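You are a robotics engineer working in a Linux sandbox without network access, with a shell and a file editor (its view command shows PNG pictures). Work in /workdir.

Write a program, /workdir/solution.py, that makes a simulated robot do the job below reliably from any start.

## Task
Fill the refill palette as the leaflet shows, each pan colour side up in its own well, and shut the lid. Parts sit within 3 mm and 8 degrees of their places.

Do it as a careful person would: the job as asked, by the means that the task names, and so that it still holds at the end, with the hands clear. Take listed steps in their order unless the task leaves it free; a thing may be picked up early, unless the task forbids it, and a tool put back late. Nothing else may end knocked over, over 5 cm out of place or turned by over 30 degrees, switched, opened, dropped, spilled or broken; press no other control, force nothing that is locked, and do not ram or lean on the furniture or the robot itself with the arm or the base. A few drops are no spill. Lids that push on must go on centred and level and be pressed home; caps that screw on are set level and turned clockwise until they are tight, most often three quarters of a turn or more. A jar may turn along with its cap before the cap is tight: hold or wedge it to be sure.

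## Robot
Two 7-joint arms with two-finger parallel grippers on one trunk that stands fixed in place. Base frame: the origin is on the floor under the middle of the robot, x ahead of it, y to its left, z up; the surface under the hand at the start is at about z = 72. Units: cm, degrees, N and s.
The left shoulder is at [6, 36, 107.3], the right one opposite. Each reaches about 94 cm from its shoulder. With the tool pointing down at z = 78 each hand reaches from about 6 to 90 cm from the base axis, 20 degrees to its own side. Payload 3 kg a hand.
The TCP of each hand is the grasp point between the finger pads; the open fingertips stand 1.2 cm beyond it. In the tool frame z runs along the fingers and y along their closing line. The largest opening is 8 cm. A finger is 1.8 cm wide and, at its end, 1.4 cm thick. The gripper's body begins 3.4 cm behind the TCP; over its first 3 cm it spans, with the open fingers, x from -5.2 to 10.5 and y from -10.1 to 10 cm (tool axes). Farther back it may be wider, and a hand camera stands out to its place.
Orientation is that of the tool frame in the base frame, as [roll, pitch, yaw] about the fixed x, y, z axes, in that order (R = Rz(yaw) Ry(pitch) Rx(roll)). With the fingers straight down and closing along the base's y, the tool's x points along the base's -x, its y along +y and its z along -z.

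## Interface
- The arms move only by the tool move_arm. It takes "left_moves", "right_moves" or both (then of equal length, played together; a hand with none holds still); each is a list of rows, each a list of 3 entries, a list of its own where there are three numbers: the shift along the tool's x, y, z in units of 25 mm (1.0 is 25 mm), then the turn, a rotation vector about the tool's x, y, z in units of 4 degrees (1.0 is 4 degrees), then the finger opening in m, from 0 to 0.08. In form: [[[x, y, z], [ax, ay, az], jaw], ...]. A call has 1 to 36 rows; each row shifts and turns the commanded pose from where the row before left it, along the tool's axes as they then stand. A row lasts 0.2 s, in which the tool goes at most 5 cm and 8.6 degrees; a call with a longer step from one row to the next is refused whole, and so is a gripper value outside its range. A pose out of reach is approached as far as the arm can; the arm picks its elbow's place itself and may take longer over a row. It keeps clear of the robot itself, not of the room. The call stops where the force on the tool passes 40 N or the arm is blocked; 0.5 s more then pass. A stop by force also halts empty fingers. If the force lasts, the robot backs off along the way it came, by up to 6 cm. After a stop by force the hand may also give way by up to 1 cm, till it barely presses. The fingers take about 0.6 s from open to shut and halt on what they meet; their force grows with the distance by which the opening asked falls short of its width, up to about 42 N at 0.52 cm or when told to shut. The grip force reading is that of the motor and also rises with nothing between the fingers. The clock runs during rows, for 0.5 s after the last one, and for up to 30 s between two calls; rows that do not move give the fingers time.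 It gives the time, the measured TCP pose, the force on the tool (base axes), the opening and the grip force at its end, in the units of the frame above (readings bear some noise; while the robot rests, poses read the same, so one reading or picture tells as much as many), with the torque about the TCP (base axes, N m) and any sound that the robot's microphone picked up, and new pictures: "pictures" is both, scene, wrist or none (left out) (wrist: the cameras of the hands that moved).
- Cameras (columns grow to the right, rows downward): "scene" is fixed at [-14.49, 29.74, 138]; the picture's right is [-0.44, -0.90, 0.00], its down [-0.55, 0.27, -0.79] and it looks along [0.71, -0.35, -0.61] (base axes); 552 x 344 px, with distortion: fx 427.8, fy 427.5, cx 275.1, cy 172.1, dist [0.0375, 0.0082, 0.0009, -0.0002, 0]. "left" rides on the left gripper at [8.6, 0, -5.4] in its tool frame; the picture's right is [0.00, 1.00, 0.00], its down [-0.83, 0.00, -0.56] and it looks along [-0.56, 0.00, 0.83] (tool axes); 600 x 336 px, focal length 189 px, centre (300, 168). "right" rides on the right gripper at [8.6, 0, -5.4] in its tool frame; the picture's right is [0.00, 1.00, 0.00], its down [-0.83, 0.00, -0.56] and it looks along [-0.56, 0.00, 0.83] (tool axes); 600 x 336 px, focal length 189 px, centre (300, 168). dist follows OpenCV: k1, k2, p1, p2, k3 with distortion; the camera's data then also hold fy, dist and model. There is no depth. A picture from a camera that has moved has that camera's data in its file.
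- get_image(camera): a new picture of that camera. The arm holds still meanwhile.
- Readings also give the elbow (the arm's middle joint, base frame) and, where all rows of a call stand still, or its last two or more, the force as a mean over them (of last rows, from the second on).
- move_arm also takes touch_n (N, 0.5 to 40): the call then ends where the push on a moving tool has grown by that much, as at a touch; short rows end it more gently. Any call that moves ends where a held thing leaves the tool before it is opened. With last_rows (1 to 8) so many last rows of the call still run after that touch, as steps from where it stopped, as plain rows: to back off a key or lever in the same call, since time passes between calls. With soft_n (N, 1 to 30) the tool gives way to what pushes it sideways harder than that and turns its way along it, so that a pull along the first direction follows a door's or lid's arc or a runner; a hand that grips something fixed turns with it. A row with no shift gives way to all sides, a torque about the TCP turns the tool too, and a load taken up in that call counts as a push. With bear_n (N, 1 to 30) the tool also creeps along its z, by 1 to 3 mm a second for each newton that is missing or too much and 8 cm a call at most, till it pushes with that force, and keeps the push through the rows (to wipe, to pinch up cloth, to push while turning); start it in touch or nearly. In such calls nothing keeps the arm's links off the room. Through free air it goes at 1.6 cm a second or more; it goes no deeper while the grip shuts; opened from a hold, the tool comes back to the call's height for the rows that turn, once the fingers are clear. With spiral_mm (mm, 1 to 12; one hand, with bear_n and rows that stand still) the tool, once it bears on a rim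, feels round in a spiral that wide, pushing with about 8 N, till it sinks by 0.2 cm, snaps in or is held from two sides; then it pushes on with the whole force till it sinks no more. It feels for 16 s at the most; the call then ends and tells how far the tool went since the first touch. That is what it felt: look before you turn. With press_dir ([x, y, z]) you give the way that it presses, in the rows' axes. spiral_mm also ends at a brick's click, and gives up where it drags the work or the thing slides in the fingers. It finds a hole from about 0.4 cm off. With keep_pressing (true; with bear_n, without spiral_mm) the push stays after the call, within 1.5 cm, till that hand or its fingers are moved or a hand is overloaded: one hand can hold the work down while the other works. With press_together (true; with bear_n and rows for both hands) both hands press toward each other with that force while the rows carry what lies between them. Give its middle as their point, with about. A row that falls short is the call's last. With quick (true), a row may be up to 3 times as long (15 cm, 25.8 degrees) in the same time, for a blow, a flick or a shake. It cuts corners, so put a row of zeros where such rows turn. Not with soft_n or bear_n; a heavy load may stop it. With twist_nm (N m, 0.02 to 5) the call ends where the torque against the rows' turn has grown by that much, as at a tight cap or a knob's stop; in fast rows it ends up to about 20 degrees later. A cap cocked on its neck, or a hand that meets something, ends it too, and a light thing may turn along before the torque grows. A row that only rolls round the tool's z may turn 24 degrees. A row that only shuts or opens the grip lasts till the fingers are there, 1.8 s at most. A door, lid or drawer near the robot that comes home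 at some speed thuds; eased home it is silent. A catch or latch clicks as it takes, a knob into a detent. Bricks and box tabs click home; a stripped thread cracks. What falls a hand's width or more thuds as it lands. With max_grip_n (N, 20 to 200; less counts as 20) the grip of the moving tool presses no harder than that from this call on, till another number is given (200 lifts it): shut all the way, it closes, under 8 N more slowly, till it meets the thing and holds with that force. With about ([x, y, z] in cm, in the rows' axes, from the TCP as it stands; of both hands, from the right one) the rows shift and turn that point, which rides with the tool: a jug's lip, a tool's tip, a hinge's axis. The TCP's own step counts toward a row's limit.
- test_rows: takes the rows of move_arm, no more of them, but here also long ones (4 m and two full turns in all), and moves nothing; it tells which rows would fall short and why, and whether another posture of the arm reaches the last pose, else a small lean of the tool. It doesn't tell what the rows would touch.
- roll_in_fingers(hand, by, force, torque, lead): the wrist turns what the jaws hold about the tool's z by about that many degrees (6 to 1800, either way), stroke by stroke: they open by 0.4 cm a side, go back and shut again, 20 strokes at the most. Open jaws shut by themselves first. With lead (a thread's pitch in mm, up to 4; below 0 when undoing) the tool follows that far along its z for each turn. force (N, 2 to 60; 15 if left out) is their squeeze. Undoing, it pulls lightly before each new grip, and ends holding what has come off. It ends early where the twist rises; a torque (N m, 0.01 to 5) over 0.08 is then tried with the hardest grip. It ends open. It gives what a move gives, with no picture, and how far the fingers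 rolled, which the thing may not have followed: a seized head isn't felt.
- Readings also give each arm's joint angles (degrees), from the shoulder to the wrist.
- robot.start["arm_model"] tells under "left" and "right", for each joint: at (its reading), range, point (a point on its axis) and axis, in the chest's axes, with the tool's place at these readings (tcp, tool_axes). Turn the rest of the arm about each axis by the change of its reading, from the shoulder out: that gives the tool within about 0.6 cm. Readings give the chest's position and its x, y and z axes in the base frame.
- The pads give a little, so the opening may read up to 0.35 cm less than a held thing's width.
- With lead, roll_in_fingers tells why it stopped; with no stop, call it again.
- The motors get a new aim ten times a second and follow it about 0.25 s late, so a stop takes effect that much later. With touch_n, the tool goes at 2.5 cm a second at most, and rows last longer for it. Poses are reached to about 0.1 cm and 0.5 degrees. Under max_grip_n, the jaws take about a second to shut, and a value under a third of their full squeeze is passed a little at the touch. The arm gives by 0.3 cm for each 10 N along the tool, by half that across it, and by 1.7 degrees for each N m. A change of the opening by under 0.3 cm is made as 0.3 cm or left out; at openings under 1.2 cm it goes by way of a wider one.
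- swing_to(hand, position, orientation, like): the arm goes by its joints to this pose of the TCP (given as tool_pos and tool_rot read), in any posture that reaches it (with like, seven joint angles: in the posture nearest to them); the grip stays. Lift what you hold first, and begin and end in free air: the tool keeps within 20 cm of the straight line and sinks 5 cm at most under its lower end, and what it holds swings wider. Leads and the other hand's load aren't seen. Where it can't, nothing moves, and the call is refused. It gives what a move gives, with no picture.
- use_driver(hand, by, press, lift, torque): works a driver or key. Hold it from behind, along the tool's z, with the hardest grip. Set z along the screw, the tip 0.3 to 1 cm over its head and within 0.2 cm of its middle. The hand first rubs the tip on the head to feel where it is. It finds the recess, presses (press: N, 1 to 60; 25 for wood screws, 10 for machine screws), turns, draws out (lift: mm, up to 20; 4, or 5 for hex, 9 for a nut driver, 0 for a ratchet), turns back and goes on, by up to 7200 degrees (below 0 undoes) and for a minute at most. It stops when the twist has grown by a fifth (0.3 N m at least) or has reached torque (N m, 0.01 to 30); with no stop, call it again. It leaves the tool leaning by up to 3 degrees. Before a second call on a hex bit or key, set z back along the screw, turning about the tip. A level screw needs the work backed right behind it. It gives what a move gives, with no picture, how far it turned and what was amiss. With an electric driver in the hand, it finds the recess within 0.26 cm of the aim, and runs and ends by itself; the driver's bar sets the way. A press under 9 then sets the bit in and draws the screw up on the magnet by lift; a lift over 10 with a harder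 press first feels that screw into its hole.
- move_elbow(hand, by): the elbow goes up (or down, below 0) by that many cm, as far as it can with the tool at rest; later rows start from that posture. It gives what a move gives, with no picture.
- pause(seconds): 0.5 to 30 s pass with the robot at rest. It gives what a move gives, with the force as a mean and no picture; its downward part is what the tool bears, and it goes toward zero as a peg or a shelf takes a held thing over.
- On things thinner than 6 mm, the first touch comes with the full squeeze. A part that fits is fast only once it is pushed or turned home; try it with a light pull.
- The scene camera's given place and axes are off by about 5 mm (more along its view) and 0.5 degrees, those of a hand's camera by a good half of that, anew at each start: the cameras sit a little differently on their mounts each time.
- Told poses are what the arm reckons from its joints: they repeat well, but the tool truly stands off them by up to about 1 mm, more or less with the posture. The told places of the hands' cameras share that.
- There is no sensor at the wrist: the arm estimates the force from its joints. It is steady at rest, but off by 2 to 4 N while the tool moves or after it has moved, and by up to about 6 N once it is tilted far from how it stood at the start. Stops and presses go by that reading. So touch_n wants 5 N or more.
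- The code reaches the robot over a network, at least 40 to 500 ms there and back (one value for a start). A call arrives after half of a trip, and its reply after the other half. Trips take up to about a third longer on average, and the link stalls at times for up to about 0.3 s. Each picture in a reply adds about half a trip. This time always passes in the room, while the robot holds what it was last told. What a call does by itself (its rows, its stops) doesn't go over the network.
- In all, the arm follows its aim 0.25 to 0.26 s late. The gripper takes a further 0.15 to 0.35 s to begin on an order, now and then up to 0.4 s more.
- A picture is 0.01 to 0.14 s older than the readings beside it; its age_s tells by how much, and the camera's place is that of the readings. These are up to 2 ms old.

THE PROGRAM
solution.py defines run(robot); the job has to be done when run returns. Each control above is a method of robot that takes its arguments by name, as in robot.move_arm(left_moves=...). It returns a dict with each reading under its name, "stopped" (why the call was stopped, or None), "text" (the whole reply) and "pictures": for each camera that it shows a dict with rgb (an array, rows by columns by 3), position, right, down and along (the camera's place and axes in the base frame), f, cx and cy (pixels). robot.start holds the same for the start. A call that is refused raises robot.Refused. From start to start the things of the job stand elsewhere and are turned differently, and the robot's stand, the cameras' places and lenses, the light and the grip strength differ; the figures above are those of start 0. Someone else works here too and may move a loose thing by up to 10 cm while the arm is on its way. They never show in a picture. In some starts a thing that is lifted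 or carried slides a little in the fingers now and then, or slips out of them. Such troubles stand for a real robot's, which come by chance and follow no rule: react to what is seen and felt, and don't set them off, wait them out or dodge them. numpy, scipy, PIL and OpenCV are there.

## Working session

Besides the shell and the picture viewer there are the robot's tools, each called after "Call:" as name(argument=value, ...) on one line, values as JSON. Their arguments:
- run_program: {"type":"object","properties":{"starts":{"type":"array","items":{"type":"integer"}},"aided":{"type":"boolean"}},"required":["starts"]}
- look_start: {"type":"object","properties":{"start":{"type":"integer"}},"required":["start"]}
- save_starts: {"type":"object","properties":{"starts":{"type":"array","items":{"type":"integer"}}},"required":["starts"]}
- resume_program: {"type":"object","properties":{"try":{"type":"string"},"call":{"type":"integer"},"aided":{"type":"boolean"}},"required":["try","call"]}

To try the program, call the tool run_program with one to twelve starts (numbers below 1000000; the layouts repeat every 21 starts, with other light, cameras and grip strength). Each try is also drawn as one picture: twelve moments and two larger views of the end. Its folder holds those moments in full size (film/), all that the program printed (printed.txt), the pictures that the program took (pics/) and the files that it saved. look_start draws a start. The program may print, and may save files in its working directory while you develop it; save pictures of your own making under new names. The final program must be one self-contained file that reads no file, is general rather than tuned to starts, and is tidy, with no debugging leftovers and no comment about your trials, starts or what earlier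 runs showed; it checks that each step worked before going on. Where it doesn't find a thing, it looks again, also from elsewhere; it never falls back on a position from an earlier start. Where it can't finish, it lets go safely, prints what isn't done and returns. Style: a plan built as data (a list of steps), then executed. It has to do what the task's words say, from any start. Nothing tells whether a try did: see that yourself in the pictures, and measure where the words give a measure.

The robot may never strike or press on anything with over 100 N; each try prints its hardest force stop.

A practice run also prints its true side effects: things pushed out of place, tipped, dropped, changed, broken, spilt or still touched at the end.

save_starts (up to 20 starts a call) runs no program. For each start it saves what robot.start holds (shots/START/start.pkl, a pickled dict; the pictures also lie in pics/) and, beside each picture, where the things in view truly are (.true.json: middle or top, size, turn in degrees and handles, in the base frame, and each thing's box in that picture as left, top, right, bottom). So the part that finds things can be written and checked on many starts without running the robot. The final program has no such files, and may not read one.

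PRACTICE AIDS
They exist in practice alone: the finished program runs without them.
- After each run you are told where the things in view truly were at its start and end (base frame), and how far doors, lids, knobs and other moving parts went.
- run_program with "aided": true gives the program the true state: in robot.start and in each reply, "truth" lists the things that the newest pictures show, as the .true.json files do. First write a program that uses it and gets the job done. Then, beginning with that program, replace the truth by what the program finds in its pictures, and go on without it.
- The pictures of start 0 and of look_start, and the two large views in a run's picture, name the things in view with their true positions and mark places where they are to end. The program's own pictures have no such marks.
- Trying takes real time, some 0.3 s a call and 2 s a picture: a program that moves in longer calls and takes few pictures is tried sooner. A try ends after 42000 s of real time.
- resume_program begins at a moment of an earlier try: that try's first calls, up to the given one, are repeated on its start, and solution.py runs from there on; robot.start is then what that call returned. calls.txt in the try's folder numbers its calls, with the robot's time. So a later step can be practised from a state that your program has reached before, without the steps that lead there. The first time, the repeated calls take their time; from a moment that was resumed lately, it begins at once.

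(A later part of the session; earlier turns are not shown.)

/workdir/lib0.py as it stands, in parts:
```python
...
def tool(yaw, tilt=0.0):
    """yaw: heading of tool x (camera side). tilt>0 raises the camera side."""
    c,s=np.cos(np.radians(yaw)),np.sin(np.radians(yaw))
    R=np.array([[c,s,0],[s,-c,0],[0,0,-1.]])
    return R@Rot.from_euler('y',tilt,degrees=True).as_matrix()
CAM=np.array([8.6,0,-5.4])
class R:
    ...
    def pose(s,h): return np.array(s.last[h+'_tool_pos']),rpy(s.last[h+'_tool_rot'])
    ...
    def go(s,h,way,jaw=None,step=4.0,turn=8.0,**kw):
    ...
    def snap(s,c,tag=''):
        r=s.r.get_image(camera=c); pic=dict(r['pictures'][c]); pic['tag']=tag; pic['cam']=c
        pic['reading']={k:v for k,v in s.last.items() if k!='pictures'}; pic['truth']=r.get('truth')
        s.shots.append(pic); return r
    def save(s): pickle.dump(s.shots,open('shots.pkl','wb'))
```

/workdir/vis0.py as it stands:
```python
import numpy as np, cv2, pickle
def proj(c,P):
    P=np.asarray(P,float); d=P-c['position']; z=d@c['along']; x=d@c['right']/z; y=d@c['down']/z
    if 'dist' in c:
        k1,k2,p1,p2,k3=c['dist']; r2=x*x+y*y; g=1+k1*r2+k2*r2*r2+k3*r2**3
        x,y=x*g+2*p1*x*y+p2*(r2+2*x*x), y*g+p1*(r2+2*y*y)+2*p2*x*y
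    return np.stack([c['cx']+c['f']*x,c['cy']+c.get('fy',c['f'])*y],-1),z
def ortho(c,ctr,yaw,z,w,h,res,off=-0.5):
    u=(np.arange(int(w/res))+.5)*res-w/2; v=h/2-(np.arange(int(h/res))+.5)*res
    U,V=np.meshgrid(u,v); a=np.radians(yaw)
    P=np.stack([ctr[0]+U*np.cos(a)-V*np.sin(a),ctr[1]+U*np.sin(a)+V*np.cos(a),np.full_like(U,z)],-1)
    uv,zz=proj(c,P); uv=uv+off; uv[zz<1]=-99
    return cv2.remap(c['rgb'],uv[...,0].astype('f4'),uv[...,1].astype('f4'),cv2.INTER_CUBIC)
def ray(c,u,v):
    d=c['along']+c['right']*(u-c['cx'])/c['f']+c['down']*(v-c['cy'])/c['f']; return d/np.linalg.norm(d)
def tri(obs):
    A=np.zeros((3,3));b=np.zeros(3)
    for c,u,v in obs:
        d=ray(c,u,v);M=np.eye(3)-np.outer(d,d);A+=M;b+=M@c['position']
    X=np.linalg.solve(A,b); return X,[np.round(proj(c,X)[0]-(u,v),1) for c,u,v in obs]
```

View /workdir/v/o.png

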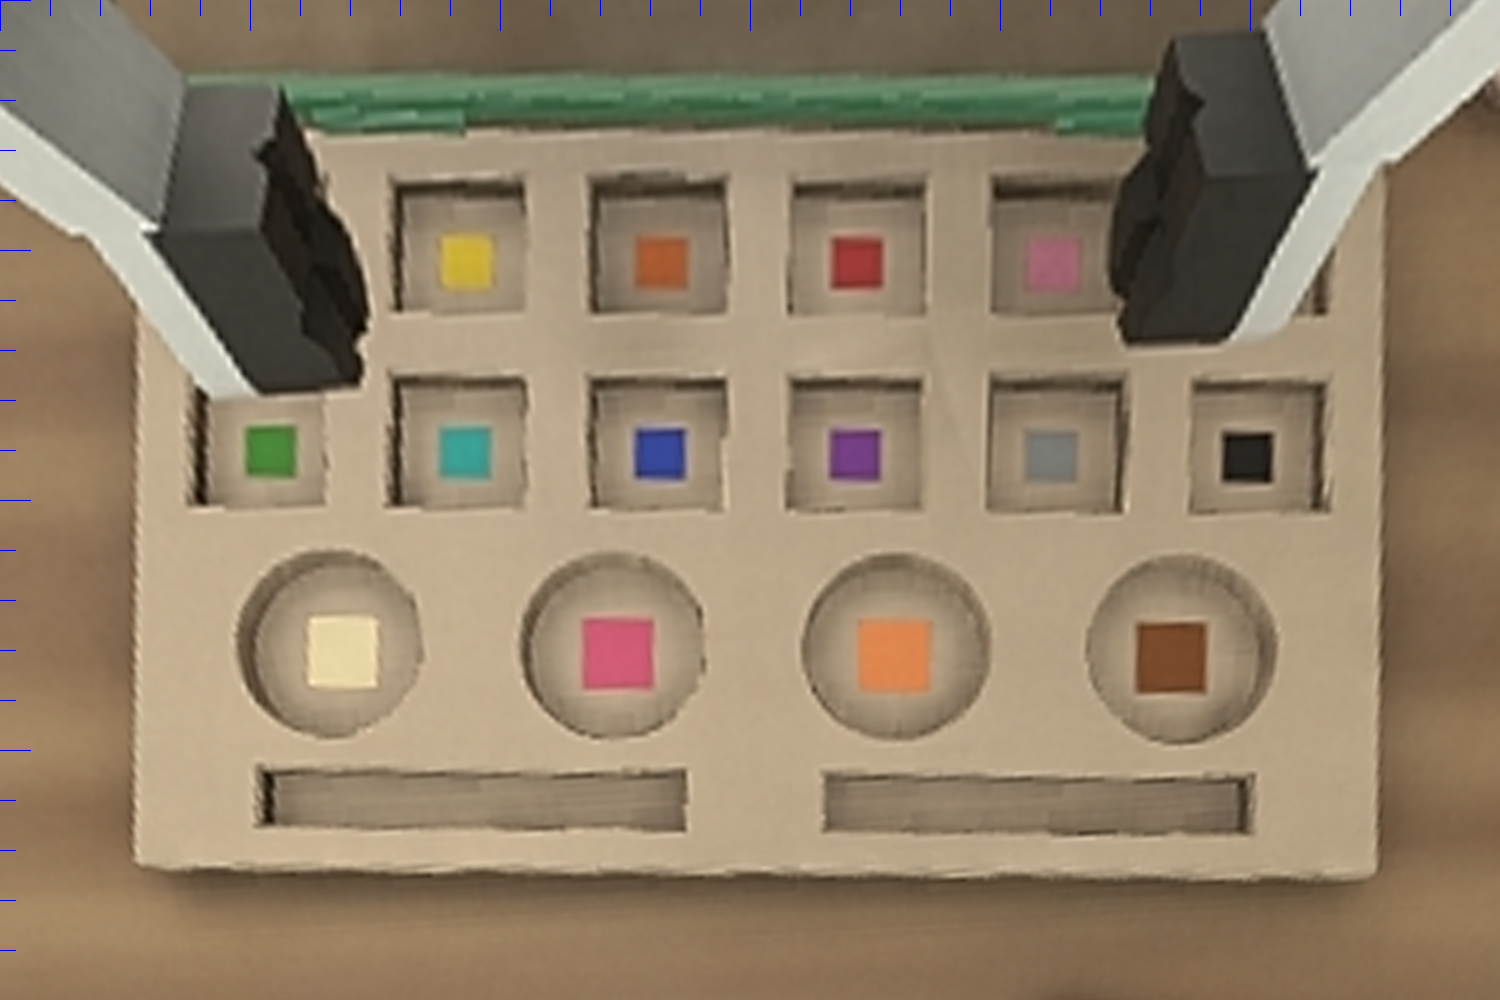

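```bash
cd /workdir; cat > cal0.py <<'EOF'
from vis0 import *
from scipy.optimize import least_squares
from scipy.spatial.transform import Rotation as Rot
from scipy.ndimage import map_coordinates
S={s['tag']:s for s in pickle.load(open('runs/003_start1/shots.pkl','rb'))}
def fix(c,m):
    Rc=np.array([c['right'],c['down'],c['along']]).T
    U,_,Vt=np.linalg.svd(Rc); Rc=U@Vt
    R2=Rc@Rot.from_rotvec(m[3:6]).as_matrix(); d=dict(c); d['position']=c['position']+Rc@m[:3]
    d['right'],d['down'],d['along']=R2.T
    if len(m)>6: d['f']=c['f']*(1+m[6])
    return d
def chips(g):
    px,y1,y2,pr,y3=g
    return np.array([[(i-2.5)*px,y1] for i in range(6)]+[[(i-2.5)*px,y2] for i in range(6)]+[[(i-1.5)*pr,y3] for i in range(4)])
def world(p,xy,z):
    a=np.radians(p[2]); return np.c_[p[0]+xy[:,0]*np.cos(a)-xy[:,1]*np.sin(a),p[1]+xy[:,0]*np.sin(a)+xy[:,1]*np.cos(a),np.full(len(xy),z)]
def centroid(c,P,half,pal):
    # colour-weighted centroid on the rectified floor
    res=.03; o=ortho(c,P[:2],pal[2],P[2],2*half+.9,2*half+.9,res).astype('f4'); n=o.shape[0]; k=int(half*.4/res)
    col=o[n//2-k:n//2+k,n//2-k:n//2+k].reshape(-1,3); 
    if col.std(0).max()>12: return None
    col=np.median(col,0); ring=np.r_[o[4],o[-5],o[:,4],o[:,-5]]; bg=np.median(ring,0)
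    if np.linalg.norm(col-bg)<35: return None
    al=((o-bg)@(col-bg))/np.sum((col-bg)**2); m=(al>.5).astype('u1')
    nl,lab,st,ce=cv2.connectedComponentsWithStats(m); l=lab[n//2,n//2]
    if l==0 or abs(st[l,4]*res*res/(4*half*half)-1)>.25: return None
    d=(ce[l]+.5)*res-(half+.45); 
    Q=world([P[0],P[1],pal[2]],np.array([[d[0],-d[1]]]),P[2])[0]
    return proj(c,Q)[0],np.sqrt(st[l,4])*res
g=np.array([4,5.0,1.0,5.65,-3.0]); pal=np.array([54.0,.75,176.7,72.65]); m=np.zeros(6)
for it in range(4):
    obs=[];sz=[]
    for t,c in S.items():
        cf=fix(c,m)
        for i,P in enumerate(world(pal,chips(g),pal[3])):
            r=centroid(cf,P,.53 if i<12 else .73,pal)
            if r is not None: obs.append((t,i,r[0])); sz.append((i<12,r[1]))
    def f(x):
        W=world(x[:4],chips([4.0,x[4],1.0,x[5],x[6]]),x[3]); C={t:fix(c,x[7:]) for t,c in S.items()}
        return np.concatenate([proj(C[t],W[i])[0]-uv for t,i,uv in obs])
    r=least_squares(f,np.r_[pal,g[1],g[3],g[4],m],loss='soft_l1',f_scale=.3); x=r.x
    pal=x[:4]; g=np.array([4,x[4],1,x[5],x[6]]); m=x[7:]
    print(len(obs),np.round(x,4),np.sqrt(np.mean(r.fun**2)),np.median([s for a,s in sz if a]),np.median([s for a,s in sz if not a]))
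e=r.fun.reshape(-1,2)
for t in S:
    k=[j for j,o in enumerate(obs) if o[0]==t]
    if k: print(t,len(k),np.round(e[k].mean(0),2),np.round(e[k].std(0),2))
print(np.degrees(m[3:6]))
pickle.dump(({t:fix(c,m) for t,c in S.items()},pal),open('v/cal1.pkl','wb'))
for t,c in S.items():
    rd=c['reading']; Rt=Rot.from_euler('xyz',rd['left_tool_rot'],degrees=True).as_matrix()
    print(t,np.round(Rt.T@(c['position']-rd['left_tool_pos']),3),np.round(Rt.T@c['along'],4),np.round(Rt.T@c['right'],4))
EOF
python3 cal0.py
```

```text
67 [ 5.384770e+01  5.154000e-01  1.764126e+02  7.265970e+01  4.958500e+00
  5.776300e+00 -3.157200e+00  8.200000e-03  9.380000e-02 -3.349000e-01
  7.000000e-03  5.100000e-03  2.300000e-03] 0.551178148114095 1.0283480969548218 1.42492105044455
144 [ 5.381410e+01  4.980000e-01  1.765138e+02  7.271570e+01  4.959800e+00
  5.761500e+00 -3.137300e+00 -2.430000e-02  2.374000e-01 -3.351000e-01
  1.160000e-02  5.300000e-03  1.900000e-03] 0.6955405006944276 1.0292230079045066 1.4494999054518438
145 [ 5.381310e+01  5.025000e-01  1.765469e+02  7.271770e+01  4.960400e+00
  5.762100e+00 -3.136800e+00 -3.600000e-02  2.375000e-01 -3.410000e-01
  1.180000e-02  5.700000e-03  1.300000e-03] 0.7159323827974785 1.0235233265539188 1.4459253092743067
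145 [ 5.381340e+01  5.015000e-01  1.765424e+02  7.271810e+01  4.960000e+00
  5.761800e+00 -3.137000e+00 -3.420000e-02  2.383000e-01 -3.407000e-01
  1.170000e-02  5.600000e-03  1.400000e-03] 0.7153170520867155 1.0257192598367255 1.446236495183274
a 15 [ 0.21 -0.14] [0.19 0.61]
b 15 [-0.16 -0.39] [0.54 0.53]
c 14 [0.07 0.27] [0.64 0.13]
d 13 [-0.17  0.07] [0.65 0.08]
e 13 [0.91 0.19] [0.84 0.3 ]
f 14 [-1.1  -0.11] [0.75 0.31]
g 12 [ 0.38 -0.17] [0.82 0.13]
h 15 [0.13 0.31] [0.82 0.13]
i 6 [-0.46 -0.16] [1.13 0.15]
j 4 [-0.74 -1.78] [0.68 0.55]
k 14 [ 0.34 -0.21] [0.56 0.29]
l 8 [-0.3   0.93] [0.16 0.46]
m 2 [-0.36  0.23] [0.43 0.86]
[0.67311332 0.32322068 0.08048223]
a [ 8.637e+00  1.000e-03 -5.443e+00] [-0.5627 -0.0013  0.8268] [-0.      1.      0.0017]
b [ 8.646 -0.052 -5.458] [-0.5642  0.001   0.8256] [ 1.0e-04  1.0e+00 -1.1e-03]
c [ 8.66  -0.029 -5.45 ] [-5.625e-01  8.000e-04  8.268e-01] [ 1.1e-03  1.0e+00 -2.0e-04]
d [ 8.667 -0.015 -5.428] [-0.5625  0.0017  0.8268] [ 0.0011  1.     -0.0012]
e [ 8.666e+00 -3.000e-03 -5.451e+00] [-0.5614 -0.0009  0.8276] [0.     1.     0.0012]
f [ 8.648  0.016 -5.451] [-0.5625  0.0012  0.8268] [-5.0e-04  1.0e+00 -1.8e-03]
g [ 8.661 -0.023 -5.446] [-0.5625 -0.001   0.8268] [-7.e-04  1.e+00  7.e-04]
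h [ 8.689 -0.019 -5.44 ] [-0.5624  0.      0.8269] [7.e-04 1.e+00 5.e-04]
i [ 8.665  0.022 -5.431] [-5.637e-01 -2.000e-04  8.259e-01] [-8.e-04  1.e+00 -3.e-04]
j [ 8.504 -0.064 -5.426] [-5.619e-01  6.000e-04  8.273e-01] [-0.008   1.     -0.0061]
k [ 8.618 -0.022 -5.46 ] [-5.626e-01  3.000e-04  8.267e-01] [ 0.e+00  1.e+00 -5.e-04]
l [ 8.694  0.012 -5.443] [-5.634e-01 -5.000e-04  8.262e-01] [-1.1e-03  1.0e+00 -1.0e-04]
m [ 8.662 -0.015 -5.462] [-5.635e-01 -6.000e-04  8.261e-01] [-9.e-04  1.e+00  0.e+00]
```

```bash
cd /workdir; cat >> cal0.py <<'EOF'
print('----')
obs=[o for o in obs if o[0]!='j']
def fix2(c,m,e):
    d=fix(c,m); d['f']=c['f']*(1+e[0]); d['dist']=[e[1],e[2],0,0,0]; d['cx']=c['cx']+e[3]; d['cy']=c['cy']+e[4]; return d
for mask in ([0,0,0,0,0,1],[1,0,0,0,0,0],[1,0,0,0,0,1],[1,1,0,0,0,1],[1,1,1,1,1,1]):
    mask=np.array(mask)
    def f(x):
        e=x[13:]*mask
        W=world(x[:4],chips([4.0+e[5],x[4],1.0,x[5],x[6]]),x[3]); C={t:fix2(c,x[7:13],e) for t,c in S.items()}
        return np.concatenate([proj(C[t],W[i])[0]-uv for t,i,uv in obs]+[x[13:]*1e-3])
    r=least_squares(f,np.r_[x[:13],np.zeros(6)],loss='soft_l1',f_scale=.3,x_scale='jac')
    np.set_printoptions(suppress=True,linewidth=200)
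    print(mask,np.round(r.x,4),np.sqrt(np.mean(r.fun**2)))
    e=r.fun[:-6].reshape(-1,2)
for t in S:
    k=[j for j,o in enumerate(obs) if o[0]==t]
    if k: print(t,len(k),np.round(e[k].mean(0),2),np.round(e[k].std(0),2))
EOF
python3 cal0.py | sed -n '/----/,$p'
```

```text
----
[0 0 0 0 0 1] [ 53.9218   0.5251 176.5799  72.624    5.0145   5.8116  -3.214    0.0834  -0.0504  -0.4691   0.0029   0.0054   0.0003   0.       0.       0.       0.       0.       0.1089] 0.21113242025459844
[1 0 0 0 0 0] [ 53.8189   0.5152 176.4823  72.7201   4.9522   5.7543  -3.1354   0.0097   0.2151  -0.5745   0.0109   0.0042   0.0024   0.0128   0.       0.       0.       0.       0.    ] 0.6575351071870181
[1 0 0 0 0 1] [ 53.922    0.5251 176.5798  72.6236   5.0145   5.8116  -3.2141   0.0834  -0.0507  -0.4667   0.0028   0.0054   0.0003  -0.0001   0.       0.       0.       0.       0.109 ] 0.21100630228875772
[1 1 0 0 0 1] [ 53.9207   0.5276 176.5834  72.6233   5.0116   5.8095  -3.2109   0.0793  -0.0464  -0.4405   0.003    0.0055   0.0003  -0.0003  -0.0018   0.       0.       0.       0.1078] 0.20867544361087925
[1 1 1 1 1 1] [ 53.9204   0.5272 176.5824  72.6241   5.0119   5.8095  -3.211    0.0792  -0.0445  -0.4395   0.0029   0.0056   0.0003  -0.0005  -0.0012  -0.0005   0.0041   0.0312   0.1079] 0.20862856484272424
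a 15 [-0.01  0.12] [0.08 0.04]
b 15 [-0.04 -0.07] [0.06 0.05]
c 14 [0.16 0.03] [0.06 0.09]
d 13 [-0.16  0.03] [0.06 0.06]
e 13 [-0.06  0.39] [0.11 0.24]
f 14 [-0.15 -0.08] [0.11 0.15]
g 12 [ 0.46 -0.07] [0.13 0.07]
h 15 [ 0.16 -0.03] [0.08 0.14]
i 6 [-0.34  0.04] [0.04 0.1 ]
k 14 [-0.02 -0.23] [0.04 0.09]
l 8 [-0.09  0.12] [0.1  0.14]
m 2 [ 0.44 -0.65] [0.39 0.02]
```

```bash
cd /workdir; cat > cal1.py <<'EOF'
exec(open('cal0.py').read().split("g=np.array([4,5.0")[0])
np.set_printoptions(suppress=True,linewidth=200)
S.pop('j')
g=np.array([4.1,5.0,1.0,5.8,-3.2]); pal=np.array([53.92,.525,176.58,72.62]); m=np.array([.083,-.05,-.469,.0029,.0054,.0003])
C={t:fix(c,m) for t,c in S.items()}
for it in range(2):
    obs=[];sz=[]
    for t,cf in C.items():
        for i,P in enumerate(world(pal,chips(g),pal[3])):
            r=centroid(cf,P,.53 if i<12 else .73,pal)
            if r is not None: obs.append((t,i,r[0])); sz.append((i<12,r[1]))
    T=list(S)
    def cams(x): 
        out={}
        for k,t in enumerate(T):
            out[t]=fix(S[t],x[8:14]); out[t]['position']=out[t]['position']+x[14+3*k:17+3*k]
        return out
    def f(x):
        W=world(x[:4],chips([x[7],x[4],1.0,x[5],x[6]]),x[3]); C=cams(x)
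        return np.concatenate([proj(C[t],W[i])[0]-uv for t,i,uv in obs]+[x[14:]/.03*.1])
    r=least_squares(f,np.r_[pal,g[1],g[3],g[4],g[0],m,np.zeros(3*len(T))],loss='soft_l1',f_scale=.3,x_scale='jac'); x=r.x
    pal=x[:4]; g=np.array([x[7],x[4],1,x[5],x[6]]); m=x[8:14]; C=cams(x)
    print(len(obs),np.round(x[:14],4),np.sqrt(np.mean(r.fun**2)),np.median([s for a,s in sz if a]),np.median([s for a,s in sz if not a]))
print(np.round(x[14:].reshape(-1,3),3))
pickle.dump((C,pal),open('v/cal1.pkl','wb'))
ims=[]
for t in 'de':
    o=ortho(C[t],pal[:2],pal[2],73.15,28,18,.02).copy()
    def px(x,y): return (int(round(((x+14)/.02-.5)*16)),int(round(((9-y)/.02-.5)*16)))
    for i,(x,y) in enumerate(chips(g)):
        if i<12: cv2.rectangle(o,px(x-1.4,y-1.4),px(x+1.4,y+1.4),(0,0,255),1,cv2.LINE_AA,4)
        else: cv2.circle(o,px(x,y),int(1.9/.02*16),(0,0,255),1,cv2.LINE_AA,4)
    cv2.rectangle(o,px(-12.8,-7.6),px(12.8,7.6),(0,0,255),1,cv2.LINE_AA,4)
    for s in (-1,1): cv2.rectangle(o,px(s*5.8-4.4,-6.2-.6),px(s*5.8+4.4,-6.2+.6),(0,0,255),1,cv2.LINE_AA,4)
    cv2.imwrite(f'v/o{t}.png',o[:,:,::-1])
EOF
python3 cal1.py
```

```text
141 [ 53.8945   0.51   176.5146  72.6202   5.0037   5.808   -3.2055   4.1039   0.0415  -0.0179  -0.4301   0.0039   0.0059   0.0013] 0.09524430659528926 1.0361949623502325 1.4630960243096285
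141 [ 53.8941   0.5093 176.5218  72.6205   5.0021   5.8068  -3.207    4.1039   0.0404  -0.0159  -0.4298   0.004    0.0059   0.0012] 0.09633461480390806 1.0366291525902598 1.4594004885830558
[[ 0.003 -0.     0.009]
 [-0.021  0.001 -0.011]
 [ 0.025 -0.015  0.011]
 [-0.012 -0.004  0.017]
 [ 0.008 -0.024  0.019]
 [-0.009  0.016  0.026]
 [ 0.047 -0.009 -0.015]
 [ 0.021  0.001 -0.001]
 [-0.073  0.008  0.007]
 [-0.015  0.029 -0.008]
 [ 0.024 -0.006 -0.002]
 [-0.007  0.003 -0.063]]
```

View /workdir/v/oe.png

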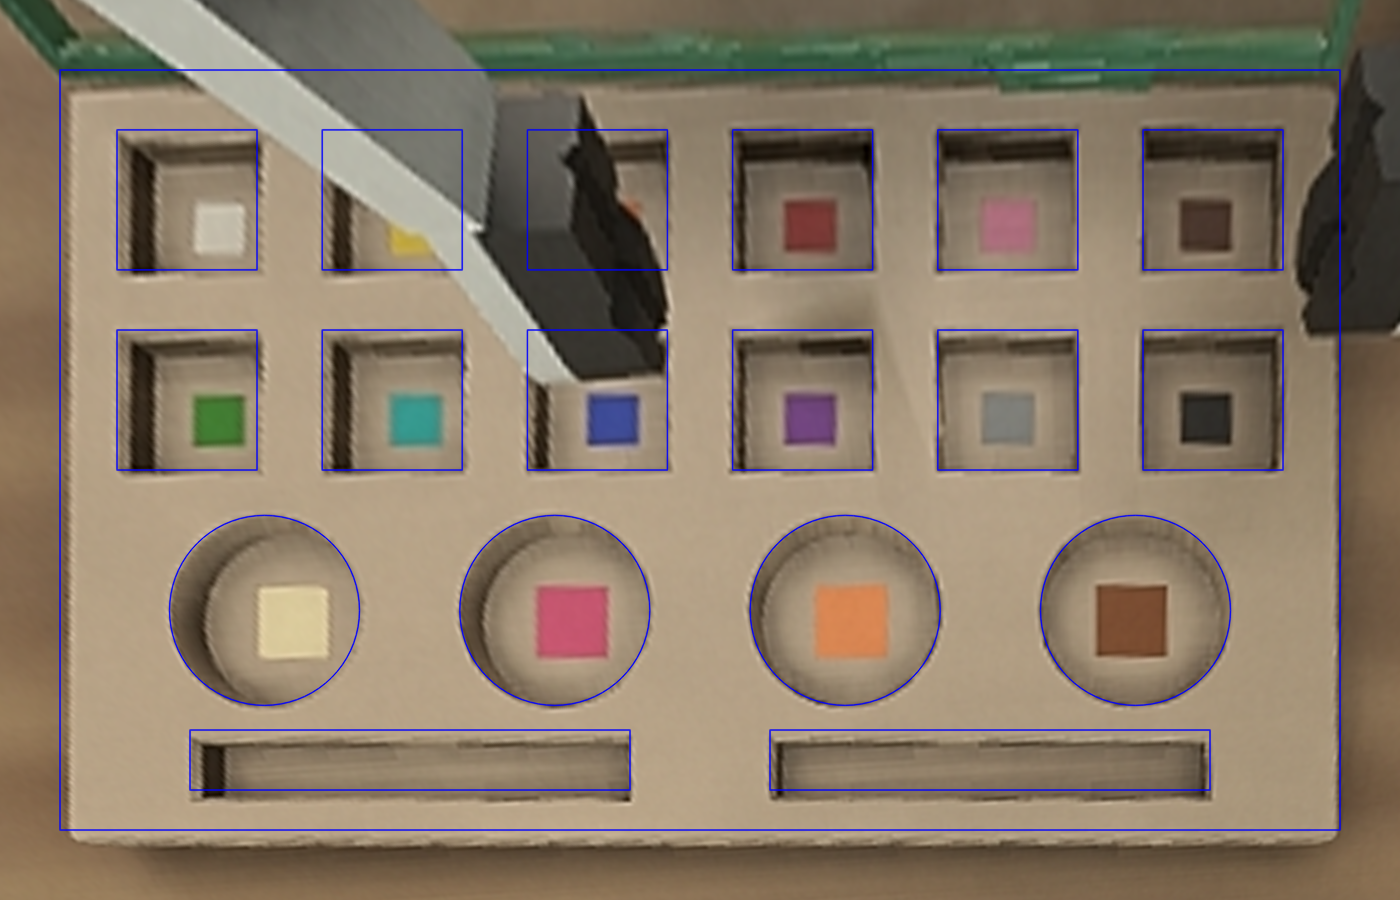

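```bash
cd /workdir; python3 -c "
from vis0 import *
np.set_printoptions(suppress=True,precision=2)
C,pal=pickle.load(open('v/cal1.pkl','rb'))
c=C['i']; a=np.radians(pal[2]); ex=np.array([np.cos(a),np.sin(a),0]); ey=np.array([-np.sin(a),np.cos(a),0]); o=np.array([pal[0],pal[1],72])-.2*ey
def onx(u,v,x):
    d=ray(c,u/2.5,v/2.5); t=(x-(c['position']-o)@ex)/(d@ex); P=c['position']+t*d-o; return np.array([P@ex,P@ey,P[2]])
print(onx(461,327,12.8),onx(986,356,-12.8),onx(533,116,12.8),onx(944,149,-12.8))
def onz(u,v,z):
    d=ray(c,u/2.5,v/2.5); return c['position']+d*(z-c['position'][2])/d[2]
A,B=onz(496,394,72),onz(954,335,72); print(A,B,np.linalg.norm(A-B))
e=(B-A)/np.linalg.norm(B-A); d=ray(c,467/2.5,763/2.5); t=((A-c['position'])@e)/(d@e); P=c['position']+t*d; print(P,np.linalg.norm(P-A),np.degrees(np.arctan2(np.linalg.norm((P-A)[:2]),P[2]-72)))
print('other leaflet',onz(1181,392,72),onz(1499,390,72),'table back',onz(1000,540,72),onz(1150,540,72))
print('caps',[onz(*p,72) for p in [(1325,78),(1255,175),(1203,250),(1158,312)]],'posts',[onz(*p,72) for p in [(1395,78),(1320,175),(1262,250),(1213,310)]])
print('table near',onz(80,0,72),onz(460,490,72))
"
cat lib0.py > solution.py; cat >> solution.py <<'EOF'
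def run(robot):
    r=R(robot)
    T={t['name'].split()[0]:t for t in robot.start['truth']}
    def look(h,cam,yaw,tilt,tag):
        Q=tool(yaw,tilt); r.go(h,[(np.array(cam)-Q@CAM,Q)]); return r.snap(h,tag)
    r.go('right',[([47,-25,112],tool(180))])
    r.go('left',[([50,15,100],tool(180))])
    r.go('right',[([50,-18,104],tool(270,-40))]); r.snap('right','side1')
    r.go('left',[([50,15,100],tool(90))]); r.snap('right','side2')
    r.go('left',[([50,5,97],tool(180))],jaw=.03); r.snap('right','side3')
    r.go('left',[([50,5,97],tool(90))],jaw=.03); r.snap('right','side4')
    r.go('left',[([55,15,95],tool(90))],jaw=.045)
    r.go('right',[([45,-35,112],tool(180))])
    p=np.array(T['white']['centre'][:2]); Q=tool(88)
    for z in (84,79,76.5): r.go('left',[([*p,z],Q)]); r.snap('left','w%s'%z)
    r.go('left',[([*p,73.8],Q)],step=1); r.snap('left','wdown')
    r.go('left',[([*p,73.8],Q)]*3,jaw=0.0,max_grip_n=20); print(r.last['text']); r.snap('left','wgrip')
    r.go('left',[([*p,77],Q)],step=1); r.snap('left','wlift')
    a=np.radians(176.52); ex=np.array([np.cos(a),np.sin(a)]); ey=np.array([-np.sin(a),np.cos(a)])
    w=np.array([53.894,.509])+ex*(-10.25)+ey*1.0
    Q=tool(86.52)
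    r.go('left',[([*w,77.5],Q)],step=2); r.snap('left','hover')
    r.go('left',[([*w,75.4],Q)],step=1); r.snap('left','hover2')
    r.go('left',[([*w,74.0],Q)],step=.2,touch_n=5); print(r.last['text']); r.snap('left','in')
    q=r.pose('left')[0]
    r.go('left',[(q,Q)]*4,jaw=.032); print(r.last['text']); r.snap('left','rel')
    r.go('left',[([*w,78],Q)],step=1); r.snap('left','up')
    r.go('left',[([*(w-ey*5),76],Q)],step=1); r.snap('left','up2')
    r.save()
EOF
```

```text
[12.8  13.53 15.09] [-12.8   13.43  15.16] [12.8   7.81  0.41] [-12.8    7.7    1.19]
[ 29.79 -29.36  72.  ] [ 71.68 -22.34  72.  ] 42.478202638996045
[ 32.3  -44.34  98.46] 30.51503843816514 29.862981802152365
other leaflet [ 95.3 -28.6  72. ] [125.28 -28.12  72.  ] table back [ 87.76 -54.66  72.  ] [107.76 -54.49  72.  ]
caps [array([88.18, -4.13, 72.  ]), array([88.01, -9.47, 72.  ]), array([ 88.01, -14.68,  72.  ]), array([ 87.85, -19.97,  72.  ])] posts [array([92.33, -4.1 , 72.  ]), array([92.38, -9.44, 72.  ]), array([ 92.43, -14.65,  72.  ]), array([ 92.26, -19.75,  72.  ])]
table near [17.5  -1.13 72.  ] [ 20.05 -44.39  72.  ]
```

Call:
run_program(starts=[1], aided=true)

```text
start 1: the program ran to its end; ended at 37 s after 36 calls; force stops 0; side effects: none; picture: runs/004_start1/film.png
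truly, at the start (base frame, cm): refill palette middle [53.9, 0.7, 72.6], turned 177.0 degrees; white eyeshadow pan middle [65.9, 13.7, 72.5], turned -92.0 degrees; yellow eyeshadow pan middle [59.8, 18.9, 72.5], turned 79.0 degrees; orange eyeshadow pan middle [52.8, -14.4, 72.5], turned 39.0 degrees; red eyeshadow pan middle [53.9, 20.1, 72.5], turned 129.0 degrees; pink eyeshadow pan middle [58.3, -18.4, 72.5], turned 157.0 degrees; brown eyeshadow pan middle [47.5, 13.5, 72.5], turned -113.0 degrees; green eyeshadow pan middle [80.1, -16.7, 72.5], turned 46.0 degrees; teal eyeshadow pan middle [89.5, 11.4, 72.5], turned -123.0 degrees; blue eyeshadow pan middle [80.6, 5.4, 72.5], turned 129.0 degrees; purple eyeshadow pan middle [74.6, -13.2, 72.5], turned 92.0 degrees; grey eyeshadow pan middle [75.9, -5.0, 72.5], turned 97.0 degrees; black eyeshadow pan middle [77.4, 0.3, 72.5], turned 170.0 degrees; highlighter pan middle [34.0, 19.7, 72.5], turned -110.0 degrees; rose blush pan middle [40.6, 16.5, 72.5], turned 83.0 degrees; peach blush pan middle [32.7, -1.4, 72.5], turned -157.0 degrees
truly, at the end (base frame, cm): refill palette middle [53.9, 0.7, 72.6], turned 177.0 degrees; white eyeshadow pan middle [64.1, -1.1, 73.2], turned -94.0 degrees; yellow eyeshadow pan middle [59.8, 18.9, 72.5], turned 79.0 degrees; orange eyeshadow pan middle [52.8, -14.4, 72.5], turned 39.0 degrees; red eyeshadow pan middle [53.9, 20.1, 72.5], turned 129.0 degrees; pink eyeshadow pan middle [58.3, -18.4, 72.5], turned 157.0 degrees; brown eyeshadow pan middle [47.5, 13.5, 72.5], turned -113.0 degrees; green eyeshadow pan middle [80.1, -16.7, 72.5], turned 46.0 degrees; teal eyeshadow pan middle [89.5, 11.4, 72.5], turned -123.0 degrees; blue eyeshadow pan middle [80.6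, 5.4, 72.5], turned 129.0 degrees; purple eyeshadow pan middle [74.6, -13.2, 72.5], turned 92.0 degrees; grey eyeshadow pan middle [75.9, -5.0, 72.5], turned 97.0 degrees; black eyeshadow pan middle [77.4, 0.3, 72.5], turned 170.0 degrees; highlighter pan middle [34.0, 19.7, 72.5], turned -110.0 degrees; rose blush pan middle [40.6, 16.5, 72.5], turned 83.0 degrees; peach blush pan middle [32.7, -1.4, 72.5], turned -157.0 degrees
.11 74.44] err [-0.    0.    0.44] [-0.1  -0.   -0.32] stopped in row 8 (left hand): the force on the tool changed by as much as was asked; the commanded pose now lies on the row's line, as far along as the tool got [25.9, 52.3, 7.6, 89.9, -9.6, 38.6, -55.7] F [-1.2, -0.4, 3.6] w 2.52 18.1
time_s: 31.8
left_tool_pos: [64.06, -1.11, 74.44]
left_tool_rot: [-179.9, 0.0, 86.2]
left_wrist_force: [-1.2, -0.4, 3.6]
left_wrist_torque: [0.2, -0.16, 0.08]
left_width: 2.52
left_grasp_force: 18.1
left_joint angles: [25.9, 52.3, 7.6, 89.9, -9.6, 38.6, -55.7]
left_elbow: [32.5, 21.89, 120.19]
right_tool_pos: [45.03, -35.04, 111.93]
right_tool_rot: [179.9, 0.2, -180.0]
right_wrist_force: [0.2, -0.6, 0.1]
right_wrist_torque: [0.14, -0.19, -0.11]
right_width: 7.99
right_grasp_force: 0.0
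right_joint angles: [0.1, -30.0, 1.1, 141.1, 0.6, 68.6, 0.8]
right_elbow: [-2.6, -35.9, 138.81]
left joints allow a turn about the tool's z of: [170.0, -200.0]
chest position: [0.0, -0.01, 107.29]
chest axes: [[1.0, 0.0, 0.0], [0.0, 1.0, 0.0], [0.0, 0.0, 1.0]]
stopped in row 8 (left hand): the force on the tool changed by as much as was asked; the commanded pose now lies on the row's line, as far along as the tool got
left t 33.2 at [64.05 -1.11 74.44] err [-0.01  0.    0.  ] [-0.1   0.    0.18] None [26.0, 52.3, 7.5, 89.9, -9.5, 38.6, -55.3] F [-1.6, 0.2, 3.5] w 3.22 0.1
time_s: 33.2
left_tool_pos: [64.05, -1.11, 74.44]
left_tool_rot: [-179.9, 0.0, 86.7]
left_wrist_force: [-1.6, 0.2, 3.5]
left_mean force: [-1.52, 0.02, 3.53]
left_wrist_torque: [0.16, -0.17, 0.1]
left_width: 3.22
left_grasp_force: 0.1
left_joint angles: [26.0, 52.3, 7.5, 89.9, -9.5, 38.6, -55.3]
left_elbow: [32.5, 21.89, 120.19]
right_tool_pos: [45.03, -35.03, 111.93]
right_tool_rot: [179.9, 0.2, -180.0]
right_wrist_force: [0.2, -0.6, 0.1]
right_mean force: [0.23, -0.57, 0.12]
right_wrist_torque: [0.14, -0.19, -0.11]
right_width: 7.99
right_grasp_force: 0.0
right_joint angles: [0.1, -30.0, 1.1, 141.1, 0.6, 68.6, 0.8]
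right_elbow: [-2.6, -35.9, 138.81]
left joints allow a turn about the tool's z of: [170.0, -200.0]
chest position: [0.0, -0.01, 107.29]
chest axes: [[1.0, 0.0, 0.0], [0.0, 1.0, 0.0], [0.0, 0.0, 1.0]]
left t 34.7 at [64.09 -1.08 77.96] err [ 0.03  0.03 -0.04] [ 0.    0.   -0.42] None [25.4, 48.0, 8.2, 91.8, -9.3, 40.9, -55.9] F [-1.6, -0.6, 0.9] w 3.22 0.1
left t 36.5 at [64.31  3.86 76.04] err [-0.06 -0.02  0.04] [-0.    0.    0.18] None [21.6, 46.9, 7.8, 97.5, -9.6, 36.2, -58.6] F [-1.6, -2.0, 1.8] w 3.22 0.0
```

```bash
cd /workdir; grep -E '^(left|right) t ' runs/004_start1/printed.txt; python3 -c "
import pickle,cv2,numpy as np
S={s['tag']:s for s in pickle.load(open('runs/004_start1/shots.pkl','rb'))}
def mont(tags,n,k,box=(0,0,600,336)):
    ims=[cv2.resize(S[t]['rgb'][box[1]:box[3],box[0]:box[2],::-1],None,fx=k,fy=k,interpolation=cv2.INTER_CUBIC) for t in tags]
    return np.vstack([np.hstack(ims[i:i+n]) for i in range(0,len(ims),n)])
cv2.imwrite('v/a.png',mont(['side1','side2','side3','side4'],2,1.5))
cv2.imwrite('v/b.png',mont(['wdown','wgrip','wlift','hover','hover2','in','rel','up','up2'],3,3.5,(225,160,375,290)))
"
```

```text
right t 0.9 at [ 46.95 -25.01 111.93] err [-0.05 -0.01 -0.07] [0.1 0.1 0. ] None [8.4, -23.8, 5.9, 135.9, 2.6, 67.7, 12.8] F [0.7, -0.3, -0.2] w 7.99 0.0
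left t 1.9 at [49.92 15.03 99.97] err [-0.08  0.03 -0.03] [ 0.1 -0.   0.1] None [15.7, -5.2, 9.8, 135.9, 1.0, 49.2, 24.9] F [-0.4, 0.8, 2.5] w 7.99 0.0
right t 5.1 at [ 50.   -17.99 104.04] err [0.   0.01 0.04] [-0.07 -0.2   0.15] None [39.8, -13.6, -27.3, 142.0, 44.6, 49.9, -107.0] F [-0.8, -1.9, 0.3] w 7.99 0.0
left t 8.1 at [ 50.05  15.01 100.01] err [0.05 0.01 0.01] [-0.2 -0.1 -0.4] None [19.3, -4.9, 6.2, 135.5, 0.7, 49.6, -65.4] F [-0.5, -0.3, 1.6] w 7.99 0.0
left t 11.3 at [50.06  4.94 97.05] err [ 0.06 -0.06  0.05] [0.  0.1 0.4] None [24.0, 5.8, 11.3, 127.3, -1.7, 46.9, 36.8] F [-1.5, -1.7, 2.8] w 3.03 0.1
left t 14.3 at [50.03  4.98 97.05] err [ 0.03 -0.02  0.05] [-0.1 -0.  -0.1] None [19.0, 6.0, 16.3, 127.2, -2.2, 47.1, -53.4] F [-1.7, -0.1, 2.5] w 3.03 0.1
left t 15.6 at [54.95 15.08 94.97] err [-0.05  0.08 -0.03] [-0.   0.3 -0. ] None [12.1, 6.9, 11.1, 129.6, -1.5, 43.6, -65.8] F [-1.3, -0.9, 1.0] w 4.55 0.0
right t 18.8 at [ 45.   -35.03 111.92] err [ 0.   -0.03 -0.08] [ 0.1  0.3 -0.2] None [0.1, -30.0, 1.1, 141.3, 0.7, 68.5, 1.0] F [0.8, 0.1, 0.8] w 7.99 0.0
left t 20.1 at [65.86 13.74 83.94] err [-0.04  0.04 -0.06] [-0.1  0.   0.1] None [12.4, 33.9, 8.4, 106.9, -7.3, 39.8, -66.8] F [-1.6, 0.5, 1.1] w 4.55 0.1
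left t 21.2 at [65.95 13.72 79.08] err [0.05 0.02 0.08] [ 0.1 -0.   0.1] None [13.0, 39.6, 7.6, 105.7, -8.6, 35.2, -66.0] F [-1.3, -0.2, 2.5] w 4.55 0.1
left t 22.1 at [65.88 13.69 76.55] err [-0.02 -0.01  0.05] [ 0.1 -0.   0.1] None [13.3, 42.7, 7.2, 104.8, -9.1, 32.9, -65.6] F [-1.4, 1.0, 2.7] w 4.55 0.0
left t 23.3 at [65.9  13.64 73.7 ] err [ 0.   -0.06 -0.1 ] [ 0.   0.  -0.4] None [14.8, 46.4, 5.7, 103.1, -8.0, 30.9, -66.8] F [-1.7, 0.5, 3.4] w 4.55 0.0
left t 24.6 at [65.95 13.69 73.82] err [ 0.05 -0.01  0.02] [ 0.  -0.   0.1] None [14.7, 46.2, 5.6, 103.2, -8.0, 30.9, -66.4] F [-2.4, 0.7, 1.9] w 2.52 11.6
left t 26.1 at [65.88 13.78 76.93] err [-0.02  0.08 -0.07] [ 0.  -0.   0.1] None [14.2, 42.1, 6.3, 105.0, -7.7, 33.3, -66.6] F [-2.2, -0.8, 1.2] w 2.52 17.7
left t 28.3 at [64.02 -1.19 77.46] err [-0.04 -0.08 -0.04] [-0.1  -0.1   0.18] None [25.8, 48.6, 7.8, 91.3, -9.0, 40.8, -55.5] F [-2.1, 1.5, 1.6] w 2.52 17.6
left t 29.6 at [64.08 -1.05 75.44] err [0.02 0.06 0.04] [-0.1   0.    0.18] None [25.8, 51.1, 7.6, 90.4, -9.3, 39.2, -55.5] F [-1.9, -0.5, 3.0] w 2.52 17.5
left t 31.8 at [64.06 -1.11 74.44] err [-0.    0.    0.44] [-0.1  -0.   -0.32] stopped in row 8 (left hand): the force on the tool changed by as much as was asked; the commanded pose now lies on the row's line, as far along as the tool got [25.9, 52.3, 7.6, 89.9, -9.6, 38.6, -55.7] F [-1.2, -0.4, 3.6] w 2.52 18.1
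left t 33.2 at [64.05 -1.11 74.44] err [-0.01  0.    0.  ] [-0.1   0.    0.18] None [26.0, 52.3, 7.5, 89.9, -9.5, 38.6, -55.3] F [-1.6, 0.2, 3.5] w 3.22 0.1
left t 34.7 at [64.09 -1.08 77.96] err [ 0.03  0.03 -0.04] [ 0.    0.   -0.42] None [25.4, 48.0, 8.2, 91.8, -9.3, 40.9, -55.9] F [-1.6, -0.6, 0.9] w 3.22 0.1
left t 36.5 at [64.31  3.86 76.04] err [-0.06 -0.02  0.04] [-0.    0.    0.18] None [21.6, 46.9, 7.8, 97.5, -9.6, 36.2, -58.6] F [-1.6, -2.0, 1.8] w 3.22 0.0
```

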